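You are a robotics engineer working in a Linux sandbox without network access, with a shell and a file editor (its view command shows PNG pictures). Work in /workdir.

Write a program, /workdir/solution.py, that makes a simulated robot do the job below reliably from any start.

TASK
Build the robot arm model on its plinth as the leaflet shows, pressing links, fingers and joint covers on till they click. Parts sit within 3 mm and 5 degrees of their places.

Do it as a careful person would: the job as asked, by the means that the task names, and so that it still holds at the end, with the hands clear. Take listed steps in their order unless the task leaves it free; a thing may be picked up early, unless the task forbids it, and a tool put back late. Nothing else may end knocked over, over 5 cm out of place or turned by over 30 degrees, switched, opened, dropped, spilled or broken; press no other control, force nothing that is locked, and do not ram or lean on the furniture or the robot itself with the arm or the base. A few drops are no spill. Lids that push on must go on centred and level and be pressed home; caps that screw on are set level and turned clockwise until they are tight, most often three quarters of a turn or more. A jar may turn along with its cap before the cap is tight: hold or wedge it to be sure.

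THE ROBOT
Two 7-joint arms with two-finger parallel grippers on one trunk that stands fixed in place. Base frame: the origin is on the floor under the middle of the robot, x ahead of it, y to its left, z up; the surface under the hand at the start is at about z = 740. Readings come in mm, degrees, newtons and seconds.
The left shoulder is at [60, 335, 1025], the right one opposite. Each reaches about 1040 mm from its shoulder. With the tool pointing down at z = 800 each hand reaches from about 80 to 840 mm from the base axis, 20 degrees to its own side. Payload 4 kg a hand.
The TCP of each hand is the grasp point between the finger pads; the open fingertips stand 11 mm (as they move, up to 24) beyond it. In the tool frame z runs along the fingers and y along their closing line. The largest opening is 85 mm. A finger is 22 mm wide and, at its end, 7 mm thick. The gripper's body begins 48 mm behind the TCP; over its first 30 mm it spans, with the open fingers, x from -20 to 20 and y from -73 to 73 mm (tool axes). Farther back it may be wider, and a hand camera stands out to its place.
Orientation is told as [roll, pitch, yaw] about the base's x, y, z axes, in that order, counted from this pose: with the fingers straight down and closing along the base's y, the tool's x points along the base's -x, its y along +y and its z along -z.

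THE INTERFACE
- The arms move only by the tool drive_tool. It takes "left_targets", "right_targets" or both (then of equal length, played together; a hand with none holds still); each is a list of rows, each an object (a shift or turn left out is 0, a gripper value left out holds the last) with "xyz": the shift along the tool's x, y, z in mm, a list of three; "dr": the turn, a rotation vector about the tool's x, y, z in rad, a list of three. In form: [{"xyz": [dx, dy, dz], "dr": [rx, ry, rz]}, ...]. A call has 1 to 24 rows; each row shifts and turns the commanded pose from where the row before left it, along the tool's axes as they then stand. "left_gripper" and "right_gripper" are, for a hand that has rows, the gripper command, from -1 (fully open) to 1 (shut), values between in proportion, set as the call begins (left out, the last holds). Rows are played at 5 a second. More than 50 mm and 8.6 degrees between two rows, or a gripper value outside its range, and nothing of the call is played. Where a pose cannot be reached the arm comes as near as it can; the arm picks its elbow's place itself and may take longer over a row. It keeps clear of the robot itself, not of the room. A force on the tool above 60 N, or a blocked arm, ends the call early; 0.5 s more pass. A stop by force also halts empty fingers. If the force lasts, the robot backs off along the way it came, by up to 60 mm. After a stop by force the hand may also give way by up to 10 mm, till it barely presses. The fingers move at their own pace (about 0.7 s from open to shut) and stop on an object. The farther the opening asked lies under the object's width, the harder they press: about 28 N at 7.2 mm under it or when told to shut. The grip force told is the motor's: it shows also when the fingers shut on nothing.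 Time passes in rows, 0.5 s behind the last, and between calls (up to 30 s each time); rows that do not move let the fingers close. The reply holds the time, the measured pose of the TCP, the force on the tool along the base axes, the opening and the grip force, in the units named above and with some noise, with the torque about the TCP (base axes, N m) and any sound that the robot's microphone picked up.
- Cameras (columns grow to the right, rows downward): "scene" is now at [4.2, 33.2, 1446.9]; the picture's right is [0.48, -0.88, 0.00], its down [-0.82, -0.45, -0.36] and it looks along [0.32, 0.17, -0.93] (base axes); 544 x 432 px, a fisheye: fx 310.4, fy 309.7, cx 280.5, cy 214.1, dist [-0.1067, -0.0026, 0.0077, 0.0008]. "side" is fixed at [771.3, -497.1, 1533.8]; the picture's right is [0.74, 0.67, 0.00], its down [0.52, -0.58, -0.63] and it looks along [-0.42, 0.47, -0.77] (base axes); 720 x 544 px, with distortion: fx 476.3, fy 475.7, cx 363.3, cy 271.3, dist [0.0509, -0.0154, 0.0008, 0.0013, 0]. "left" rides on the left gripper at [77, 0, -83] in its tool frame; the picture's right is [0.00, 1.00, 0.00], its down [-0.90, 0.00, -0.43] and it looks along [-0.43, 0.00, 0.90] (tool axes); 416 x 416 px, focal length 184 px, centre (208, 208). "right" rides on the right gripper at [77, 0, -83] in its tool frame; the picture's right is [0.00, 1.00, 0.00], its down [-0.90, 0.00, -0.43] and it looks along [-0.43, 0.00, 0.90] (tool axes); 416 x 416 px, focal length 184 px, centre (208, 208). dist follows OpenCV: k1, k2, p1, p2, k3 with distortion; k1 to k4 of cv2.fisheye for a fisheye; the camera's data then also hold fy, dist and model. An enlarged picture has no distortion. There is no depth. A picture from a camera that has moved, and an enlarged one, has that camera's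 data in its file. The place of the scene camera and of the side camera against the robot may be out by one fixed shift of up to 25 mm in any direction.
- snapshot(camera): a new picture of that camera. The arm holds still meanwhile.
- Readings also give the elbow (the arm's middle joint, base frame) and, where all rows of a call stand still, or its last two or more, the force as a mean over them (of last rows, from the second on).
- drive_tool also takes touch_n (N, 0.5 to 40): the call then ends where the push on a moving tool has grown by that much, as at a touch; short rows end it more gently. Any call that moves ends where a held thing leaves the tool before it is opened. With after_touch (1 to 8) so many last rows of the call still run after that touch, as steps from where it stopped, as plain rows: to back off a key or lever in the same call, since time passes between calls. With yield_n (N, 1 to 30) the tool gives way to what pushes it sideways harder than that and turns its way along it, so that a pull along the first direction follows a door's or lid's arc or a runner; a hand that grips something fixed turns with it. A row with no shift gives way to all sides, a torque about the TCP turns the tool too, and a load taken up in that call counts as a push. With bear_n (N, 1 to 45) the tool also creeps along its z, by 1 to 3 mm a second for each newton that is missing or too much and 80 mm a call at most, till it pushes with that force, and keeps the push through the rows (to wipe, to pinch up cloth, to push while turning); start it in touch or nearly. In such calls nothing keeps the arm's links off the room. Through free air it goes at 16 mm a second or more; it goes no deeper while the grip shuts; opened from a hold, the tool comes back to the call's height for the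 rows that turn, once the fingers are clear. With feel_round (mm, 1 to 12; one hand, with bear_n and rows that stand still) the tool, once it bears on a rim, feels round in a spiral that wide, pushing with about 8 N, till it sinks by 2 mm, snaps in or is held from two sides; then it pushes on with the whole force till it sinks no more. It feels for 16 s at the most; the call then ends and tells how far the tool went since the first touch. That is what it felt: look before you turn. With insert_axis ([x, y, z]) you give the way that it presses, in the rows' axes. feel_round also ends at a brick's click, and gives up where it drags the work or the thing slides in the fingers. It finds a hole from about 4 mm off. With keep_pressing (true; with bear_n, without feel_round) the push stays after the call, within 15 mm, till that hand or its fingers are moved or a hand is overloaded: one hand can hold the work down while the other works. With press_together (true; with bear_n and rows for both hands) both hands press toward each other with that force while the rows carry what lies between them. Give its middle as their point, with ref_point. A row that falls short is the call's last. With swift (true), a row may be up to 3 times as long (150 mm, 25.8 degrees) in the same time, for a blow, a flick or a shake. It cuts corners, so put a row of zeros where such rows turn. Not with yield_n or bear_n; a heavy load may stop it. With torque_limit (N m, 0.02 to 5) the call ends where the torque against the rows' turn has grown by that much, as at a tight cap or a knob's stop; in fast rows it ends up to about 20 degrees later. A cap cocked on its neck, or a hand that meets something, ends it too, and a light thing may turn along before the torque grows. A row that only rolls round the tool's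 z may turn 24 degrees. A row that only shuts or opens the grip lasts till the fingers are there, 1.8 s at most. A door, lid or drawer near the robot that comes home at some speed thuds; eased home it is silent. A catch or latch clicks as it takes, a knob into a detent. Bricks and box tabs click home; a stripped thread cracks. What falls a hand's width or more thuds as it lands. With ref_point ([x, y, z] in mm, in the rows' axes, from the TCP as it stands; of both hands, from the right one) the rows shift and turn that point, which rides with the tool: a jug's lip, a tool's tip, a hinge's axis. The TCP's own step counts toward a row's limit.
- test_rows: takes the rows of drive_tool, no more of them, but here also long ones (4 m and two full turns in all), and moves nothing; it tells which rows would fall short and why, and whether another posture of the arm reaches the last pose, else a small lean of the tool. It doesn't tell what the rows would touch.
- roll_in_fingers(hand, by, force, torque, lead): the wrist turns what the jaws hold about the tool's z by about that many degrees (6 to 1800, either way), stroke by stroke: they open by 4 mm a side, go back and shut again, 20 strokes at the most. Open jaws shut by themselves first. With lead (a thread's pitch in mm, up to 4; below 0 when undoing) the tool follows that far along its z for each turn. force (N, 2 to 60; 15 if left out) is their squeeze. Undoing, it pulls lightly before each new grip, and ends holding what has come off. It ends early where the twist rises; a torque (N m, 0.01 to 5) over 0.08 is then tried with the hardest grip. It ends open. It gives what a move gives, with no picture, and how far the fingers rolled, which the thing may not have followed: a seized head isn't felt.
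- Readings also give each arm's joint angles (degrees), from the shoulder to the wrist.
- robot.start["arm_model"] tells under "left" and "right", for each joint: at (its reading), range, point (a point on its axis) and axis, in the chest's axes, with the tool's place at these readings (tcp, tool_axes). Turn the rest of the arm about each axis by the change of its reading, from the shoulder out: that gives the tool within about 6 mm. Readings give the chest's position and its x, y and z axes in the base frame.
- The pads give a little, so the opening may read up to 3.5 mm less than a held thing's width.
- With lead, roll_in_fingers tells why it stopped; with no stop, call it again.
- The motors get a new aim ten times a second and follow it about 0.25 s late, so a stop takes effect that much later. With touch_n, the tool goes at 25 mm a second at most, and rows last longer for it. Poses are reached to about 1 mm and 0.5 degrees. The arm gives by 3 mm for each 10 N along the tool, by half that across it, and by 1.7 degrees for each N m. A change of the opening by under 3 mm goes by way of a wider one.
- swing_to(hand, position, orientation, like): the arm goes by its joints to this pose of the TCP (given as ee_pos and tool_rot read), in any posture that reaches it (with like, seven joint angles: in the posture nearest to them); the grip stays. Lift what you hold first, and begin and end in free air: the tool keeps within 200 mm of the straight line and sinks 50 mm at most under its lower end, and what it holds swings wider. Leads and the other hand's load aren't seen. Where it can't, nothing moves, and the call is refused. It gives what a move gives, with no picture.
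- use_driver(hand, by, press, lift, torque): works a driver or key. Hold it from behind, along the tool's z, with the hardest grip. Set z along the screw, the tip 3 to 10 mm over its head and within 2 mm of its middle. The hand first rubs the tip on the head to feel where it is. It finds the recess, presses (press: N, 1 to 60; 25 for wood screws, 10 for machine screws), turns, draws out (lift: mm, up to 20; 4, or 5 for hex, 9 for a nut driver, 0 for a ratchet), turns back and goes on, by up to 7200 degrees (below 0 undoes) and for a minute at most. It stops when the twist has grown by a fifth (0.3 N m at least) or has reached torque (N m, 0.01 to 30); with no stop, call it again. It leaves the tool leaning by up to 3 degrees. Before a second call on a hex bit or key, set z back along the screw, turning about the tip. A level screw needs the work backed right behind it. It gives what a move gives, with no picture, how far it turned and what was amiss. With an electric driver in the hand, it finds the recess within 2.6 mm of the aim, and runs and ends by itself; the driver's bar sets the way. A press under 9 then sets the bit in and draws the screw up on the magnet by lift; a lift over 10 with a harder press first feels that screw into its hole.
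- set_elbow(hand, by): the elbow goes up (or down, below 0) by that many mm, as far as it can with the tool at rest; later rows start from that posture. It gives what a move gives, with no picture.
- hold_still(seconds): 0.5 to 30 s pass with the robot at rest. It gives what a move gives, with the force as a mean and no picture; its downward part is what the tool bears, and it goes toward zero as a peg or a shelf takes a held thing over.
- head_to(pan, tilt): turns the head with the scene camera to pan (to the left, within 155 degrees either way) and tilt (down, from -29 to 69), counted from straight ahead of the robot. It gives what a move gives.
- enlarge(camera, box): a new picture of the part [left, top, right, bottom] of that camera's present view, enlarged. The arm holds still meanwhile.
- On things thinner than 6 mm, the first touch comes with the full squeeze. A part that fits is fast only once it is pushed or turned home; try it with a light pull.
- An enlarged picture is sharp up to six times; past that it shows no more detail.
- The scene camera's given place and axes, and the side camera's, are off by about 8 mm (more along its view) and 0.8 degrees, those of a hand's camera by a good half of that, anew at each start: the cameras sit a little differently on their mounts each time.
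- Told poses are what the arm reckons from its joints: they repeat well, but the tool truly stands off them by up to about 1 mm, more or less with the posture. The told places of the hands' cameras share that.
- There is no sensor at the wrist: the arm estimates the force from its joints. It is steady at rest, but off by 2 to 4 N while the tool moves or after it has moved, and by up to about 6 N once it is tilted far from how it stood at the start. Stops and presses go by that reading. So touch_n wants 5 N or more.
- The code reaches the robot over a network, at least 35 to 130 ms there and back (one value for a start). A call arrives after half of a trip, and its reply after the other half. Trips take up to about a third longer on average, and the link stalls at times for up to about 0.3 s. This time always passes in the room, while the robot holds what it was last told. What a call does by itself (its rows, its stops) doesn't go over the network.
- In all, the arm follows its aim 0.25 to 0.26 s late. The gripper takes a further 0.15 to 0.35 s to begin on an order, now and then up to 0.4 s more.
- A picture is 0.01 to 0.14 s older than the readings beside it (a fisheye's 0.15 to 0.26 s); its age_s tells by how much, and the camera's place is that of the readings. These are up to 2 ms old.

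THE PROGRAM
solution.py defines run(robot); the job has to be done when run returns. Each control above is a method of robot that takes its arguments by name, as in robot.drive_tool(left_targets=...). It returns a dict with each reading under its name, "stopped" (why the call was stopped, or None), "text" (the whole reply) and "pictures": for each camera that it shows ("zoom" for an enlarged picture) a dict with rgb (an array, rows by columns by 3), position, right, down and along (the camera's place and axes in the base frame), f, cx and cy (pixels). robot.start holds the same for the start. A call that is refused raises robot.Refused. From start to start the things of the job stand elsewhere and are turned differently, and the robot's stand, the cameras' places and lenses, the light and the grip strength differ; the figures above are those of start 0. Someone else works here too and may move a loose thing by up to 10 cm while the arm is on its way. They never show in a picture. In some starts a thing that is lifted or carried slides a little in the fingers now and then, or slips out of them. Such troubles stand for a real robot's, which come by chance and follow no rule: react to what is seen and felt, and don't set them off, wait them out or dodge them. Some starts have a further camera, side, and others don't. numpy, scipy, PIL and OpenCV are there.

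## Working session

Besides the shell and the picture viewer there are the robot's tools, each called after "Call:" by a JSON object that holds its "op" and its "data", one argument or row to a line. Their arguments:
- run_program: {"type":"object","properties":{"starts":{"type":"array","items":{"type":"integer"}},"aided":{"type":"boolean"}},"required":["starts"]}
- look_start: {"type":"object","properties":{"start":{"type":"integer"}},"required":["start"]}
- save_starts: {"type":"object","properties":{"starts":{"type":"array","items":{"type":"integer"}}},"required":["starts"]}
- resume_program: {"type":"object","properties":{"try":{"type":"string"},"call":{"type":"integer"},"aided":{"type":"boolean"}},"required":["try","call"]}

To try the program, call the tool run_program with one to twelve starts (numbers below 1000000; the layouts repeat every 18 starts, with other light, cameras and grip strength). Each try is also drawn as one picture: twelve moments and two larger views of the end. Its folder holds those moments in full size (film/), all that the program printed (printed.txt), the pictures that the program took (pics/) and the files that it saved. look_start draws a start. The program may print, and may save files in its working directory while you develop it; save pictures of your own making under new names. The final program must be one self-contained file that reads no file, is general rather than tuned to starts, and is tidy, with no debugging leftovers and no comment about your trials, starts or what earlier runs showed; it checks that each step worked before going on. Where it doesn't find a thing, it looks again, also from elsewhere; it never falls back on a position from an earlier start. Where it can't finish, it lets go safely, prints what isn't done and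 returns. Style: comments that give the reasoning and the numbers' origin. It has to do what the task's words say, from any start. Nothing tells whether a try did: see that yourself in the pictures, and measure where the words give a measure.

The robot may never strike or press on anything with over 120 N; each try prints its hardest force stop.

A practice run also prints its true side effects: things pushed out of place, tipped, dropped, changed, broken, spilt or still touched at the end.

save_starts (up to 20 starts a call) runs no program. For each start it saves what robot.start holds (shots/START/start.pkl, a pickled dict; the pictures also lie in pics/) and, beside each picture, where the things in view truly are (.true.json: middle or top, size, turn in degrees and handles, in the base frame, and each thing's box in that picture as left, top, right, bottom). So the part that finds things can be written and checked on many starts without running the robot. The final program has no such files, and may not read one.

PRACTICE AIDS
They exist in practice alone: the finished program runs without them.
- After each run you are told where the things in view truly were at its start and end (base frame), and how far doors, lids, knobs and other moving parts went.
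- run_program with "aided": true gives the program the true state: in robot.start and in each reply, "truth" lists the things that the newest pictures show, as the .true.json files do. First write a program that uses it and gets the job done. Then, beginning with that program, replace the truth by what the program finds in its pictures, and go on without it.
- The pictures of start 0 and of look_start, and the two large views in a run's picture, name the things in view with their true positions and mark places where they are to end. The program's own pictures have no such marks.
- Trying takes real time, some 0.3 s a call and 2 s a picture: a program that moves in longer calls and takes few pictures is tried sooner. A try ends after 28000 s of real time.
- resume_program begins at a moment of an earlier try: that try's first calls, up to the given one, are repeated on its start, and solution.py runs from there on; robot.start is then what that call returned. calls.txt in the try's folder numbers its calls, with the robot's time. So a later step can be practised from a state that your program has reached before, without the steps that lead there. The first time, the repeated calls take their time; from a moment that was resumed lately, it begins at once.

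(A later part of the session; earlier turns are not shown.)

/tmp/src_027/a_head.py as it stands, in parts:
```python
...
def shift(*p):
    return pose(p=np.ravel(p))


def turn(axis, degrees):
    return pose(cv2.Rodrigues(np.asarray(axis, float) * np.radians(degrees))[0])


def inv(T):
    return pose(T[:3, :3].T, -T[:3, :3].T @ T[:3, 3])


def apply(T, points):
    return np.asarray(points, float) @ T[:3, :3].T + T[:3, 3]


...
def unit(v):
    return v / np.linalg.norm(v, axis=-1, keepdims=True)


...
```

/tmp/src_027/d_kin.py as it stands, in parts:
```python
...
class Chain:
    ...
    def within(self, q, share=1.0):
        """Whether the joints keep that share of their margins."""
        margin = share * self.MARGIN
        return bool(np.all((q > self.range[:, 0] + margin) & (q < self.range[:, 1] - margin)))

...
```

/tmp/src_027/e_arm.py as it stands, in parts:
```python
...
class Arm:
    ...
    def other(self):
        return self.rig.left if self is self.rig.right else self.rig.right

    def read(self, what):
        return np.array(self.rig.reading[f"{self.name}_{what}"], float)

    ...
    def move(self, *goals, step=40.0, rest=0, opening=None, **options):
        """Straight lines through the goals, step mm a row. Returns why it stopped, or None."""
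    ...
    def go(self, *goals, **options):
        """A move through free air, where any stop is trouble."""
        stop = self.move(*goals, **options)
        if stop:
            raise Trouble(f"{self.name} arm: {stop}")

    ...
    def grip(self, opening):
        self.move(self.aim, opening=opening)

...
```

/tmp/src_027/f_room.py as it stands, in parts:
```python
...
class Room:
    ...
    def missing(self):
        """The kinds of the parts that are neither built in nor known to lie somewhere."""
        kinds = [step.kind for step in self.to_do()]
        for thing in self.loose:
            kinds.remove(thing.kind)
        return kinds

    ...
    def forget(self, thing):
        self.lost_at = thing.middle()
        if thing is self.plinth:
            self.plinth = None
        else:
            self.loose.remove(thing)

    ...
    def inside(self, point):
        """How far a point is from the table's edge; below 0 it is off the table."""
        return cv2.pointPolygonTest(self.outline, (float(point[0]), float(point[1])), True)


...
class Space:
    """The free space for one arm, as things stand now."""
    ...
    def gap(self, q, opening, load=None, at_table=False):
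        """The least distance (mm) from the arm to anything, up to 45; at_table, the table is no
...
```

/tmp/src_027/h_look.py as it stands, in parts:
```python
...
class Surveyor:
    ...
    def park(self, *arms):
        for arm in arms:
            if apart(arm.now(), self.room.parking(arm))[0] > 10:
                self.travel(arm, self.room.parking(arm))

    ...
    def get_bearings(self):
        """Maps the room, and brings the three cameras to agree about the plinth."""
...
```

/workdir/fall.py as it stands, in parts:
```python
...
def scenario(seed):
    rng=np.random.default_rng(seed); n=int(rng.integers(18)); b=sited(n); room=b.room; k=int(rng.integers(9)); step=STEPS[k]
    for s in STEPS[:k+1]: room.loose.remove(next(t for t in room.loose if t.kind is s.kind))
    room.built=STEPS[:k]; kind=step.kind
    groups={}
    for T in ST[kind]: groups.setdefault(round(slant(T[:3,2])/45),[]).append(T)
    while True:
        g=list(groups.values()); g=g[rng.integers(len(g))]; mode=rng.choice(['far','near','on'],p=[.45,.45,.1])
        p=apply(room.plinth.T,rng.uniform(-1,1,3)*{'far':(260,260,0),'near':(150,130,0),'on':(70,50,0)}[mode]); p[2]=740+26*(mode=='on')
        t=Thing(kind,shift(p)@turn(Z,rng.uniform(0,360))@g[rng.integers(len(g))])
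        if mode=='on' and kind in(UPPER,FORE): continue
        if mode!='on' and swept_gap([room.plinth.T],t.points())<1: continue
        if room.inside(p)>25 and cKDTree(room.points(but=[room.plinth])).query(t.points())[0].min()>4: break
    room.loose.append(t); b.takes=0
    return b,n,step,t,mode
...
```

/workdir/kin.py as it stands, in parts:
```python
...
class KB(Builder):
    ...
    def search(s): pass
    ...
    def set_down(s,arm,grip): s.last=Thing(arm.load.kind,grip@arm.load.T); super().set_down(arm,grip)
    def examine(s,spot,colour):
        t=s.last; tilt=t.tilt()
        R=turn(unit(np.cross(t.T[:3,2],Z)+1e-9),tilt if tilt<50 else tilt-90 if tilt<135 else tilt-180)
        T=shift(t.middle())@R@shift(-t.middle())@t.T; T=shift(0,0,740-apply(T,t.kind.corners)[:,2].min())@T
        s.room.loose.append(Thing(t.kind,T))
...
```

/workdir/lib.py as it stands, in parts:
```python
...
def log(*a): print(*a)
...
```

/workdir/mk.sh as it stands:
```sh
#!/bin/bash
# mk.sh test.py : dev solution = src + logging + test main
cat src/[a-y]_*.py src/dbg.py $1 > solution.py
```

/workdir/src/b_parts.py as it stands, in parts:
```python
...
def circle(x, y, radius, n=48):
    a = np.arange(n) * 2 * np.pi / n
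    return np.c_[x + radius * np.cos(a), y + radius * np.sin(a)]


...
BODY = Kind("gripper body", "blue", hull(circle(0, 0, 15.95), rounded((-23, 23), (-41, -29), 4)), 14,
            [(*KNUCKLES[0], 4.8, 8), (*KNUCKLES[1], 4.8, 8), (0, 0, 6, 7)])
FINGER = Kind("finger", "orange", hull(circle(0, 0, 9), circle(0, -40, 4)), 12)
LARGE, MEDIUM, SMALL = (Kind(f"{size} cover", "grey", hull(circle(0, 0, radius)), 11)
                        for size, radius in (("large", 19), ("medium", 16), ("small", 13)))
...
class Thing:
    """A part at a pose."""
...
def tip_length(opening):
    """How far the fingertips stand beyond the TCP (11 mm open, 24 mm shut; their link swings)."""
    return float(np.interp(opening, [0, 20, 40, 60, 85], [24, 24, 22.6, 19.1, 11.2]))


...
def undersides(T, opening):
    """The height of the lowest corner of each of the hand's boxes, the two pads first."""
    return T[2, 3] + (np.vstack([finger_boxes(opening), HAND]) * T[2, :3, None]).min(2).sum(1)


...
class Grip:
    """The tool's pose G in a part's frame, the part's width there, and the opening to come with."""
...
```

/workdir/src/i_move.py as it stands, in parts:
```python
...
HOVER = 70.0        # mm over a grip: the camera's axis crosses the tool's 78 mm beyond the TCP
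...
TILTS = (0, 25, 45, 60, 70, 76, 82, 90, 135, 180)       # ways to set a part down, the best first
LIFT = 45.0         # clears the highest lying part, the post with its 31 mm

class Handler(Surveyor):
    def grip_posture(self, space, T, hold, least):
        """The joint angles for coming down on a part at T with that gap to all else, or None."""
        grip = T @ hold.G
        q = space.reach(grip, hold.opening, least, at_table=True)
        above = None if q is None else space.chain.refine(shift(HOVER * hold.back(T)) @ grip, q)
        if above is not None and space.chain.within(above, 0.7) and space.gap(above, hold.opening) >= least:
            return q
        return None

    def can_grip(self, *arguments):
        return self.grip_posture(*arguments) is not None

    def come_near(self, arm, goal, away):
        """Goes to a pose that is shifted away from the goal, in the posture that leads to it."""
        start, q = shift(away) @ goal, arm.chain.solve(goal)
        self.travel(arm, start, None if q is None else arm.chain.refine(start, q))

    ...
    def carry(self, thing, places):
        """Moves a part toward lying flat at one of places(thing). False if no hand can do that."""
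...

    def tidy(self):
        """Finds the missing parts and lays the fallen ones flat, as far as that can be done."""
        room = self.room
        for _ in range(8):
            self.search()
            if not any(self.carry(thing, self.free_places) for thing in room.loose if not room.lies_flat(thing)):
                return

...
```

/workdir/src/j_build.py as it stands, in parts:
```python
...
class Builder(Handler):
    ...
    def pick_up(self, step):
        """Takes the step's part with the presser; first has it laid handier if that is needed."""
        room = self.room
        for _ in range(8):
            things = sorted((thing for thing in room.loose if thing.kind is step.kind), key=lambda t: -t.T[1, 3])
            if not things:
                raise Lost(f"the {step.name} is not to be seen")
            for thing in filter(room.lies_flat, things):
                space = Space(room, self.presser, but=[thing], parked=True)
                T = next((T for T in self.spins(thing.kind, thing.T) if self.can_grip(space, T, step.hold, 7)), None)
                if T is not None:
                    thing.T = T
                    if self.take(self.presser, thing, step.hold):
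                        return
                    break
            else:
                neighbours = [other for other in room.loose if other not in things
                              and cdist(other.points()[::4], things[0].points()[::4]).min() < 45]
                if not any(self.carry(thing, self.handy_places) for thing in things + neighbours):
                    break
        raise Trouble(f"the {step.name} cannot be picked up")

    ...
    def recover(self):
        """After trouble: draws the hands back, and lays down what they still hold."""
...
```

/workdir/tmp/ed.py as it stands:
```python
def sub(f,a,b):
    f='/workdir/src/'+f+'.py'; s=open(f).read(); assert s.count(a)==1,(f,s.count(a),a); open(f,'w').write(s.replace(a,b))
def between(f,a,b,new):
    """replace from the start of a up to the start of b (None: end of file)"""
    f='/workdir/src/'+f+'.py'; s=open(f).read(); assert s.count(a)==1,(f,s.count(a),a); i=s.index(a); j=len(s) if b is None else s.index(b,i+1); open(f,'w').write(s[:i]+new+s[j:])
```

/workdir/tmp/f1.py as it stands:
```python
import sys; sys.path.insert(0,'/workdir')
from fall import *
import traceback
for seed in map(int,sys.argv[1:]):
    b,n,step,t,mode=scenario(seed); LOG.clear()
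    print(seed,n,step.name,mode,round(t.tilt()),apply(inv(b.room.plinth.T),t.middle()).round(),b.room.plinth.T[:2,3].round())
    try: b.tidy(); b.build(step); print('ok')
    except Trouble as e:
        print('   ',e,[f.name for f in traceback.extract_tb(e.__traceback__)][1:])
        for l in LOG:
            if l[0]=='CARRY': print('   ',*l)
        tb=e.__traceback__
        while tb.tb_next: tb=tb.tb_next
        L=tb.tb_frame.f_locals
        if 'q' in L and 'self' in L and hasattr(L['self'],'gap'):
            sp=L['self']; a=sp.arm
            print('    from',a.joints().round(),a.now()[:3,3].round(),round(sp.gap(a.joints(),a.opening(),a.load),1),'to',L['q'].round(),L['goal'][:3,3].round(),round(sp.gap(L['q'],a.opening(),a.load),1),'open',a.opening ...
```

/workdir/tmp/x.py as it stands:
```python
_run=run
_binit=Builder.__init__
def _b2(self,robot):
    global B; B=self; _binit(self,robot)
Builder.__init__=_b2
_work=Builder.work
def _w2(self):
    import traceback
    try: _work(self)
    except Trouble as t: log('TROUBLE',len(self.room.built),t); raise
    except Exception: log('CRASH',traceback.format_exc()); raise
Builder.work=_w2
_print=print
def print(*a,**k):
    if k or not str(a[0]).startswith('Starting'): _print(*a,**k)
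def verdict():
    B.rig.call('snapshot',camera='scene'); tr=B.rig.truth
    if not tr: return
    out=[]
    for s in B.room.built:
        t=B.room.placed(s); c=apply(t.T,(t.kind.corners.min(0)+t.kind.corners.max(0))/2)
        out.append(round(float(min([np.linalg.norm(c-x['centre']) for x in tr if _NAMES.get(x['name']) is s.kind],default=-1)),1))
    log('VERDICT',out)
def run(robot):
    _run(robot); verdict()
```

```bash
cd /workdir; python3 - <<'EOF'
s=open('fall.py').read()
s=s.replace("""p[2]=740+26*(mode=='on')
""","""p[2]=740+26*(mode=='on')
        if seed>=1000:
            l=np.r_[step.seat[0,3]+rng.normal(0,50),rng.uniform(-150,-15),0]; mode='on' if abs(l[0])<72 and l[1]>-53 else 'front'
            p=apply(room.plinth.T,l); p[2]=740+26*(mode=='on')
""")
open('fall.py','w').write(s)
EOF
export OMP_NUM_THREADS=1; (python3 fall.py 1000 1075 > /tmp/fa.txt & python3 fall.py 1075 1150 > /tmp/fb.txt; wait); cat /tmp/fa.txt /tmp/fb.txt | grep -c " ok "; cat /tmp/fa.txt /tmp/fb.txt | grep -v " ok " | cut -c1-200
```

```text
146
1071 L12 forearm front tilt 178 at [-27. -85.] gap 1 edge 286 TROUBLE the forearm cannot be picked up takes 1 cpu 3
1093 L15 small cover on tilt 180 at [ 49. -46.] gap 0 edge 198 TROUBLE no free way for the right arm takes 1 cpu 14
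1145 L2 gripper body front tilt 90 at [ 21. -98.] gap 11 edge 221 TROUBLE the gripper body cannot be picked up takes 0 cpu 1
1146 L2 gripper body front tilt 90 at [ 25. -85.] gap 2 edge 234 TROUBLE the gripper body cannot be picked up takes 0 cpu 1
```

```bash
cd /workdir; cat > tmp/e11.py <<'EOF'
from ed import *
sub('i_move','''    def tidy(self):''','''    def plan_shove(self, thing):
        """An arm, a place beside the part for its shut fingertips, and a push into the open; or None."""
        room, points, middle = self.room, thing.points(), thing.middle()
        floor, others = points[:, 2].min(), room.points(but=[thing])
        low, every = (cKDTree(others[(others[:, 2] > floor + 3) & (others[:, 2] < floor + top), :2]) for top in (50, 500))

        def room_at(push, tree):
            return tree.query((points + push)[:, :2])[0].min()

        pushes = [push for push in np.c_[circle(0, 0, SHOVE, 16), np.zeros(16)] if room.inside(middle + push) > 80
                  and room_at(push, every) > room_at(0, every) + 15
                  and all(room_at(push * share, low) > min(room_at(0, low), 5) - 1 for share in (0.2, 0.5))]
        spaces = [[Space(room, arm, but=but, parked=True) for but in ([], [thing])] for arm in self.arms]
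        for push in sorted(pushes, key=lambda push: -room_at(push, every)):
            behind = middle + unit(push) * (((points - middle) @ unit(push)).min() - 17)
            for lean, side, spin in itertools.product((30, 45, 57, 0), range(0, 360, 45), range(0, 360, 90)):
                T = shift(behind) @ turn(Z, side) @ turn(Y, 180 - lean) @ turn(Z, spin) @ shift(0, 0, -tip_length(0))
                tips = Grip(inv(thing.T) @ shift(0, 0, floor + 3 - undersides(T, 0)[:2].min()) @ T, 0, 0)
                for before, after in spaces:
                    if self.can_grip(before, thing.T, tips, 2.5) and all(
                            self.can_grip(after, shift(push * share) @ thing.T, tips, 2.5) for share in (1, 0.6, 0.3)):
                        return before.arm, tips, push
        return None

    def shove(self, thing):
        """Pushes a part out of a corner where no hand can grip it. False if that cannot be done."""
        plan = self.plan_shove(thing)
        if plan:
            arm, tips, push = plan
            start, back = thing.T @ tips.G, HOVER * tips.back(thing.T)
            log('SHOVE', thing.kind.name, arm.name, thing.middle(), push, back)  #DEV
            self.park(arm.other())
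            arm.grip(0)
            self.come_near(arm, start, back)
            self.room.forget(thing)
            arm.move(start, shift(push) @ start, touch_n=9)
            arm.go(shift(back) @ arm.aim, step=15)
            self.examine(thing.middle() + push, thing.kind.colour)
            self.search()
        return bool(plan)

    def tidy(self):''')
sub('i_move','''LIFT = 45.0 ''','''SHOVE = 60.0        # about what the open hand needs more than the shut fingers
LIFT = 45.0 ''')
sub('j_build','''                if not any(self.carry(thing, self.handy_places) for thing in things + neighbours):
                    break
''','''                if not (any(self.carry(thing, self.handy_places) for thing in things + neighbours)
                        or any(map(self.shove, things))):
                    break
''')
EOF
cd tmp && python3 e11.py; cd ..; python3 - <<'EOF'
s=open('kin.py').read()
s=s.replace("""    def examine(s,spot,colour):
""","""    def shove(s,thing):
        s.shoved=thing; s.rig.robot.width=0; ok=super().shove(thing); s.shoved=None; s.takes+=100*ok; return ok
    def examine(s,spot,colour):
        if getattr(s,'shoved',None):
            t=s.shoved; T=shift(spot-t.middle())@t.T; s.room.loose.append(Thing(t.kind,shift(0,0,s.room.floor(spot)-apply(T,t.kind.corners)[:,2].min())@T)); return
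""")
open('kin.py','w').write(s)
EOF
export OMP_NUM_THREADS=1; (python3 fall.py x 129 234 238 1071 1145 & python3 fall.py x 21 105 1093 1146; wait) 2>&1 | cut -c1-200
```

```text
21 L5 medium cover near tilt 0 at [-123.   34.] gap 32 edge 427 TROUBLE the medium cover cannot be picked up takes 0 cpu 3
105 L5 outer finger far tilt 90 at [-91.   7.] gap 7 edge 394 TROUBLE the outer finger cannot be picked up takes 0 cpu 2
129 L9 gripper body near tilt 90 at [118.  72.] gap 15 edge 138 ok takes 103 cpu 8
1093 L15 small cover on tilt 180 at [ 49. -46.] gap 0 edge 198 TROUBLE no free way for the right arm takes 1 cpu 14
234 L8 medium cover far tilt 90 at [-105.    1.] gap 13 edge 321 ok takes 102 cpu 14
1146 L2 gripper body front tilt 90 at [ 25. -85.] gap 2 edge 234 ok takes 103 cpu 7
238 L11 gripper body near tilt 90 at [123.  34.] gap 17 edge 191 ok takes 102 cpu 5
1071 L12 forearm front tilt 178 at [-27. -85.] gap 1 edge 286 TROUBLE the forearm cannot be picked up takes 1 cpu 7
1145 L2 gripper body front tilt 90 at [ 21. -98.] gap 11 edge 221 ok takes 102 cpu 6
```

```bash
cd /workdir; export OMP_NUM_THREADS=1; python3 tmp/f1.py 1093 1071 2>&1 | cut -c1-300; cat tmp/drop.py
```

```text
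1093 15 small cover on 180 [ 49. -46.  32.] [ 500. -130.]
    no free way for the right arm ['tidy', '<genexpr>', 'carry', 'take', 'take', 'come_near', 'travel', 'travel']
    CARRY small cover right Grip w 26 lean 54 56 tilt 180 70 [457.94 -77.98 771.5 ] -> [554.33 -10.06 758.53]
    CARRY small cover right Grip w 26 lean 42 23 tilt 90 25 [554.33 -10.06 753.  ] -> [571.66  -3.13 751.48]
    from [  47.   76.  -45.   62.   86.  106. -145.] [500.  49. 802.] 40.6 to [ -2.  76. -45.  42.   5.  88. 112.] [593. -52. 819.] 3.9 open 42.00000016620085 None
1071 12 forearm front 179 [-27. -85.  15.] [520. -10.]
    the forearm cannot be picked up ['build', 'pick_up']
    CARRY large cover left Hold w 38 lean 0 0 tilt 0 0 [574.09 118.94 745.5 ] -> [570.  175.  745.5]
_rng=[None]; _dropped=collections.Counter()
def _drop(arm,why):
    _dropped[len(B.room.built)]+=1
    log('DROP',why,arm.load.kind.name,arm.now()[:3,3],'tilt',round(slant((arm.now()@arm.load.T)[:3,2])))
    arm.grip(min(85,arm.hold.width+14)); arm.drive([{'xyz':[0,0,-55]},{},{},{}],swift=True); arm.aim=arm.now(); arm.grip(0)
    raise Trouble('dev drop')
def _roll(arm,p):
    if _rng[0] is None: _rng[0]=np.random.default_rng(SEED+int(abs(arm.rig.robot.start['left_ee_pos'][0])*10))
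    return arm.load and arm.load.kind is not PLINTH and not _dropped[len(B.room.built)] and _rng[0].random()<p
_travel=Space.travel
def _t2(self,goal,q=None):
    arm=self.arm
    if slant(-goal[:3,2])>70 and _roll(arm,P1):
        q=self.chain.solve(goal) if q is None else q
        way=np.array([arm.joints(),*(self.route(q,18,.4) or self.route(q,10,.25))]); L=np.r_[0,np.cumsum(np.abs(np.diff(way,axis=0)).max(1))]; u=_rng[0].uniform(.35,.97)*L[-1]
        for k in way[1:][L[1:]<u]: arm.swing(k)
        arm.swing(np.array([np.interp(u,L,c) for c in way.T])); _drop(arm,'route')
    _travel(self,goal,q)
Space.travel=_t2
_measure=Builder.measure
def _m2(self,step,order):
    if _roll(self.presser,P2): _drop(self.presser,'look')
    _measure(self,step,order)
Builder.measure=_m2
SEED,P1,P2=1,.5,.25
```

```bash
cd /workdir; for r in runs/027_* runs/023_*; do echo $r $(ls -lt --time-style=full-iso $r/pics | awk 'NR==2{print $7}' | cut -c1-8) $(ls -ltr --time-style=full-iso $r/pics | awk 'NR==2{print $7}' | cut -c1-8) $(wc -l < $r/calls.txt) $(ls $r/pics | wc -l); done; du -sh runs; df -h /workdir | tail -1
cat > tmp/sh.py <<'EOF'
def run(robot):
    b=Builder(robot); b.get_bearings(); b.oriented=True; room=b.room
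    for kind in (SMALL,FINGER,BODY):
        t=next(t for t in room.loose if t.kind is kind)
        try: log('SHOVED',b.shove(t),[k.name for k in room.missing()])
        except Trouble as e: log('TROUBLE',e); b.recover()
    b.park(*b.arms)
EOF
./mk.sh tmp/sh.py
```

```text
runs/027_start30 00:00:00 00:00:00 730 334
runs/027_start36 00:00:00 00:00:00 1028 532
runs/023_start12 00:00:00 00:00:00 404 370
runs/023_start18 00:00:00 00:00:00 1363 770
runs/023_start19 00:00:00 00:00:00 792 384
runs/023_start25 00:00:00 00:00:00 823 408
runs/023_start29 00:00:00 00:00:00 637 278
runs/023_start3 00:00:00 00:00:00 695 320
6.1G	runs
/dev/vda        252G  7.5G   74G  10% /
```

Call:
{"op": "run_program", "data": {
  "starts": [2],
  "aided": true
}}

```text
start 2: the program ran to its end; ended at 273 s after 141 calls; force stops 0; side effects: none; picture: runs/028_start2/film.png
truly, at the start (base frame, mm): model plinth middle [422.0, -190.0, 753.0], turned -13.0 degrees; shoulder post middle [366.0, 27.0, 755.0], turned -58.0 degrees; upper arm link middle [354.0, 208.0, 753.0], turned 105.0 degrees; forearm link middle [549.0, 48.0, 752.0], turned -82.0 degrees; gripper body middle [284.0, -123.0, 751.0], turned -179.0 degrees; gripper finger middle [493.0, -320.0, 746.0], turned -3.0 degrees; gripper finger middle [524.0, -59.0, 746.0], turned 97.0 degrees; large joint cover middle [611.0, -354.0, 746.0], turned 173.0 degrees; medium joint cover middle [552.0, -220.0, 746.0], turned -100.0 degrees; small joint cover middle [450.0, -77.0, 746.0], turned -59.0 degrees; robot model leaflet middle [769.0, -88.0, 873.0], turned -85.0 degrees
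truly, at the end (base frame, mm): model plinth middle [422.0, -190.0, 753.0], turned -13.0 degrees; shoulder post middle [366.0, 27.0, 755.0], turned -58.0 degrees; upper arm link middle [354.0, 208.0, 753.0], turned 105.0 degrees; forearm link middle [549.0, 48.0, 752.0], turned -82.0 degrees; gripper body middle [284.0, -123.0, 751.0], turned -179.0 degrees; gripper finger middle [501.0, -376.0, 746.0], turned -1.0 degrees; gripper finger middle [524.0, -59.0, 746.0], turned 97.0 degrees; large joint cover middle [611.0, -354.0, 746.0], turned 173.0 degrees; medium joint cover middle [552.0, -220.0, 746.0], turned -100.0 degrees; small joint cover middle [450.0, -77.0, 746.0], turned -59.0 degrees; orange t-shirt middle [453.0, -616.0, 756.0], its own corners (two of the hem, then the upper outer ends) [[313.0, -707.0, 742.0], [425.0, -579.0, 741.0], [474.0, -584.0, 745.0], [256.0, -637.0, 749.0]], the middle of its top edge [442.0, -510.0, 743.0], 33% lying open
```

```bash
cd /workdir; grep -A14 "^SHOVE " runs/028_start2/log.txt | cut -c1-190 | head -30; grep "SHOVED\|EXAMINE\|TROUBLE" runs/028_start2/log.txt | cut -c1-200
```

```text
SHOVE finger right [ 492.82 -319.78  745.43] [ -0. -60.   0.] [-24.75 -24.75  60.62]
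   #114 206.2 drive r 1 {'right_gripper': 1.0} [410.0, -465.0, 1059.5] [-0.2, -0.2, -90.0] F [0.1, 2.1, -0.7] w 0.0 24.8 q [-56, 14, -45, 92, 10, 78, 100]  
   #115 210.2 swing r 0  [459.3, -498.7, 900.9] [11.4, -2.7, -118.4] F [-0.4, 1.3, -0.9] w 0.0 25.0 q [-57, 30, -52, 112, 42, 46, 44]  
   #116 213.9 swing r 0  [460.0, -309.2, 829.2] [0.1, 30.1, -135.0] F [-0.4, 1.3, -1.7] w 0.0 25.2 q [-58, 46, -60, 131, 75, 13, -14]  
   #117 219.7 drive r 4 {'touch_n': 9} [484.0, -345.1, 768.6] [-0.1, 30.1, -134.8] F [1.1, 1.2, -0.6] w 0.0 24.6 q [-48, 48, -36, 126, 103, -2, -34]  
   #118 221.3 drive r 5  [459.3, -369.3, 829.5] [0.0, 30.1, -134.8] F [0.3, 0.2, -1.5] w 0.0 25.2 q [-39, 31, -16, 128, 119, -23, -51]  
   #119 224.6 swing r 0  [505.1, -353.3, 857.1] [2.9, 38.3, -145.7] F [0.0, 0.3, -2.5] w 0.0 24.4 q [-38, 30, -19, 132, 76, -21, -23]  
   #120 227.7 swing r 0  [510.2, -374.8, 860.9] [5.1, 38.6, -158.7] F [0.5, 0.6, -2.6] w 0.0 25.2 q [-35, 28, -21, 136, 32, -19, 6]  
   #121 230.6 swing r 0  [466.6, -400.8, 843.2] [5.5, 32.0, -171.7] F [1.1, -0.1, -2.7] w 0.0 25.3 q [-32, 26, -22, 141, -8, -18, 30]  
   #122 233.7 swing r 0  [446.2, -341.0, 832.6] [-10.2, 23.0, 174.5] F [0.1, 0.7, -2.3] w 0.0 25.5 q [-32, 26, -26, 137, 14, -3, -6]  
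   #123 236.9 swing r 0  [429.8, -364.4, 826.7] [-6.5, 15.2, 162.2] F [0.1, 0.9, -1.9] w 0.0 25.2 q [-31, 26, -29, 133, 52, 11, -61]  
   #124 240.0 swing r 0  [474.4, -431.3, 856.6] [-0.6, 25.7, 146.3] F [0.2, 0.8, -2.4] w 0.0 24.8 q [-28, 25, -29, 130, 82, 24, -105]  
   #125 242.2 swing r 0  [479.3, -473.0, 860.9] [-2.3, 19.4, 127.0] F [0.0, 0.4, -1.6] w 0.0 24.5 q [-35, 28, -31, 120, 56, 32, -92]  
   #126 244.3 swing r 0  [480.9, -463.0, 869.9] [-4.7, 5.3, 112.3] F [0.0, 0.6, 0.2] w 0.0 24.8 q [-42, 31, -35, 109, 29, 42, -77]  
   #127 246.5 swing r 0  [489.1, -495.3, 883.4] [0.4, -26.0, 90.1] F [0.1, -0.1, -0.4] w 0.0 24.7 q [-58, 48, -41, 85, 6, 68, -69]  
SHOVED False []
EXAMINE [ 492.82 -379.78  751.6 ] 4 ('finger', 0, array([ 501.12, -375.74,  745.65]), 'low', np.float64(0.0), 'TRUTH d [ 0.1  0.3 -0.3] yaw -1.0 tilt 0') 
SHOVED True []
SHOVED False []
```

```bash
cd /workdir; cat > tmp/e12.py <<'EOF'
from ed import *
sub('i_move','''        if above is not None and space.chain.within(above, 0.7) and space.gap(above, hold.opening) >= least:
            return q
        return None
''','''        if above is None or above[5] < 15 or not space.chain.within(above, 0.7):
            return None
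        return q if space.gap(above, hold.opening) >= least else None
''')
between('i_move','''        room, points, middle = self.room, thing.points()''','''        spaces = [[Space(room, arm, but=but''','''        room, points, middle = self.room, thing.points(), thing.middle()
        floor, others = points[:, 2].min(), room.points(but=[thing])
        fixed = room.points(but=room.loose)
        low = cKDTree(others[np.abs(others[:, 2] - floor - 28) < 25, :2])
        fixed = cKDTree(fixed[fixed[:, 2] > floor + 3, :2])

        def room_at(push, tree):
            return tree.query((points + push)[:, :2])[0].min()

        pushes = [push for push in np.c_[circle(0, 0, SHOVE, 16), np.zeros(16)] if room.inside(middle + push) > 80
                  and room_at(push, fixed) > room_at(0, fixed) + 15
                  and all(room_at(push * share, low) > min(room_at(0, low), 5) - 1 for share in (0.2, 0.5, 1))]
''')
sub('i_move','-room_at(push, every))','-room_at(push, fixed))')
between('i_move','''                    if self.can_grip(before, thing.T''','''        return None

    def shove''','''                    if (q := self.grip_posture(before, thing.T, tips, 2.5)) is not None and all(
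                            (end := self.grip_posture(after, shift(push * share) @ thing.T, tips, 2.5)) is not None
                            and np.abs(end - q).max() < 40 for share in (1, 0.6, 0.3)):
                        return before.arm, tips, push
''')
EOF
cd tmp && python3 e12.py; cd ..; export OMP_NUM_THREADS=1; (python3 fall.py x 129 234 238 1145 1146 110 40 56 267 139 ; python3 kin.py 0 1 2 3 4 5 6 7 8 ) > /tmp/fa.txt 2>&1 & (python3 kin.py 9 10 11 12 13 14 15 16 17 ) > /tmp/fb.txt 2>&1; wait; cat /tmp/fa.txt /tmp/fb.txt | cut -c1-170
```

```text
129 L9 gripper body near tilt 90 at [118.  72.] gap 15 edge 138 ok takes 103 cpu 9
234 L8 medium cover far tilt 90 at [-105.    1.] gap 13 edge 321 ok takes 102 cpu 14
238 L11 gripper body near tilt 90 at [123.  34.] gap 17 edge 191 ok takes 102 cpu 6
1145 L2 gripper body front tilt 90 at [ 21. -98.] gap 11 edge 221 ok takes 102 cpu 13
1146 L2 gripper body front tilt 90 at [ 25. -85.] gap 2 edge 234 ok takes 103 cpu 10
110 L10 large cover near tilt 0 at [-121.  -14.] gap 26 edge 402 ok takes 2 cpu 8
40 L10 small cover on tilt 90 at [-62.  19.] gap 0 edge 347 ok takes 3 cpu 8
56 L6 small cover on tilt 0 at [31.  4.] gap 0 edge 280 ok takes 2 cpu 7
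267 L10 outer finger near tilt 179 at [-143.    9.] gap 53 edge 379 ok takes 4 cpu 13
139 L7 gripper body far tilt 178 at [-221.  234.] gap 206 edge 348 ok takes 4 cpu 13
0 ok cpu 24 [519.99 -10.  ] takes 12 t 720 | first 13 s: h mean 58 max 204, edge<45+.4h 0.01 min 60, near plinth 0.04 0 0 0 0 0 0 0 0 0 0 0
1 ok cpu 19 [539.99  30.  ] takes 11 t 595 | first 13 s: h mean 60 max 135, edge<45+.4h 0.02 min 52, near plinth 0.04 0 0 0 0 0 0 0 0 0 0
2 ok cpu 34 [519.99 -10.  ] takes 16 t 789 | first 13 s: h mean 64 max 244, edge<45+.4h 0.00 min 95, near plinth 0.07 0 0 0 0 0 0 0 50 0 0 0 0 0 0 0
3 ok cpu 45 [499.99 -30.  ] takes 16 t 809 | first 13 s: h mean 73 max 257, edge<45+.4h 0.00 min 67, near plinth 0.07 0 50 0 0 0 0 204 0 0 0 0 0 0 0 0
4 ok cpu 16 [539.99  70.  ] takes 15 t 823 | first 13 s: h mean 55 max 133, edge<45+.4h 0.00 min 78, near plinth 0.05 0 0 0 0 0 0 0 0 0 2 0 0 0 0
5 ok cpu 25 [499.99 -30.  ] takes 12 t 647 | first 13 s: h mean 74 max 244, edge<45+.4h 0.00 min 81, near plinth 0.09 0 0 0 0 0 0 0 0 0 0 0
6 ok cpu 28 [519.99  10.  ] takes 12 t 666 | first 13 s: h mean 62 max 244, edge<45+.4h 0.00 min 79, near plinth 0.05 0 0 0 0 0 0 0 0 0 0 0
7 ok cpu 37 [519.99 -50.  ] takes 14 t 724 | first 13 s: h mean 55 max 143, edge<45+.4h 0.08 min 50, near plinth 0.04 0 0 0 0 0 0 0 0 0 108 0 0 0
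8 ok cpu 24 [519.99  10.  ] takes 14 t 772 | first 13 s: h mean 65 max 244, edge<45+.4h 0.00 min 85, near plinth 0.07 0 0 0 0 0 0 0 0 0 0 0 0 0
9 ok cpu 27 [559.99  10.  ] takes 14 t 774 | first 13 s: h mean 63 max 244, edge<45+.4h 0.00 min 65, near plinth 0.07 0 0 0 0 0 0 0 0 0 0 0 0 0
10 ok cpu 30 [539.99 -70.  ] takes 14 t 732 | first 13 s: h mean 60 max 205, edge<45+.4h 0.00 min 88, near plinth 0.03 0 0 0 0 0 0 0 0 0 0 0 0 0
11 ok cpu 21 [519.99 -10.  ] takes 14 t 708 | first 13 s: h mean 62 max 257, edge<45+.4h 0.00 min 67, near plinth 0.04 0 0 0 0 0 0 0 0 0 0 0 0 0
12 ok cpu 27 [519.99 -10.  ] takes 13 t 777 | first 13 s: h mean 54 max 109, edge<45+.4h 0.00 min 82, near plinth 0.00 0 0 0 0 0 0 0 0 0 0 0 0
13 ok cpu 26 [519.99 -10.  ] takes 13 t 699 | first 13 s: h mean 63 max 244, edge<45+.4h 0.00 min 87, near plinth 0.09 0 0 0 0 0 0 0 0 0 0 0 0
14 ok cpu 29 [539.99 -69.99] takes 16 t 757 | first 13 s: h mean 50 max 109, edge<45+.4h 0.00 min 73, near plinth 0.00 0 0 0 0 0 0 0 0 0 0 0 0 0 0 0
15 ok cpu 20 [ 499.99 -130.  ] takes 13 t 617 | first 13 s: h mean 62 max 139, edge<45+.4h 0.00 min 96, near plinth 0.03 0 20 0 0 0 0 0 0 0 0 0 0
16 ok cpu 22 [519.99 -10.  ] takes 13 t 716 | first 13 s: h mean 58 max 139, edge<45+.4h 0.00 min 73, near plinth 0.04 0 0 0 0 0 0 0 0 0 0 0 0
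17 ok cpu 27 [499.99 -30.  ] takes 14 t 672 | first 13 s: h mean 68 max 244, edge<45+.4h 0.00 min 76, near plinth 0.09 0 0 0 0 0 0 0 0 0 0 0 0 0
```

```bash
cd /workdir; ./mk.sh tmp/x.py; cp -r src /tmp/src_029; ls runs/027_start30
```

```text
calls.txt
film
film.png
pics
printed.txt
solution.py
```

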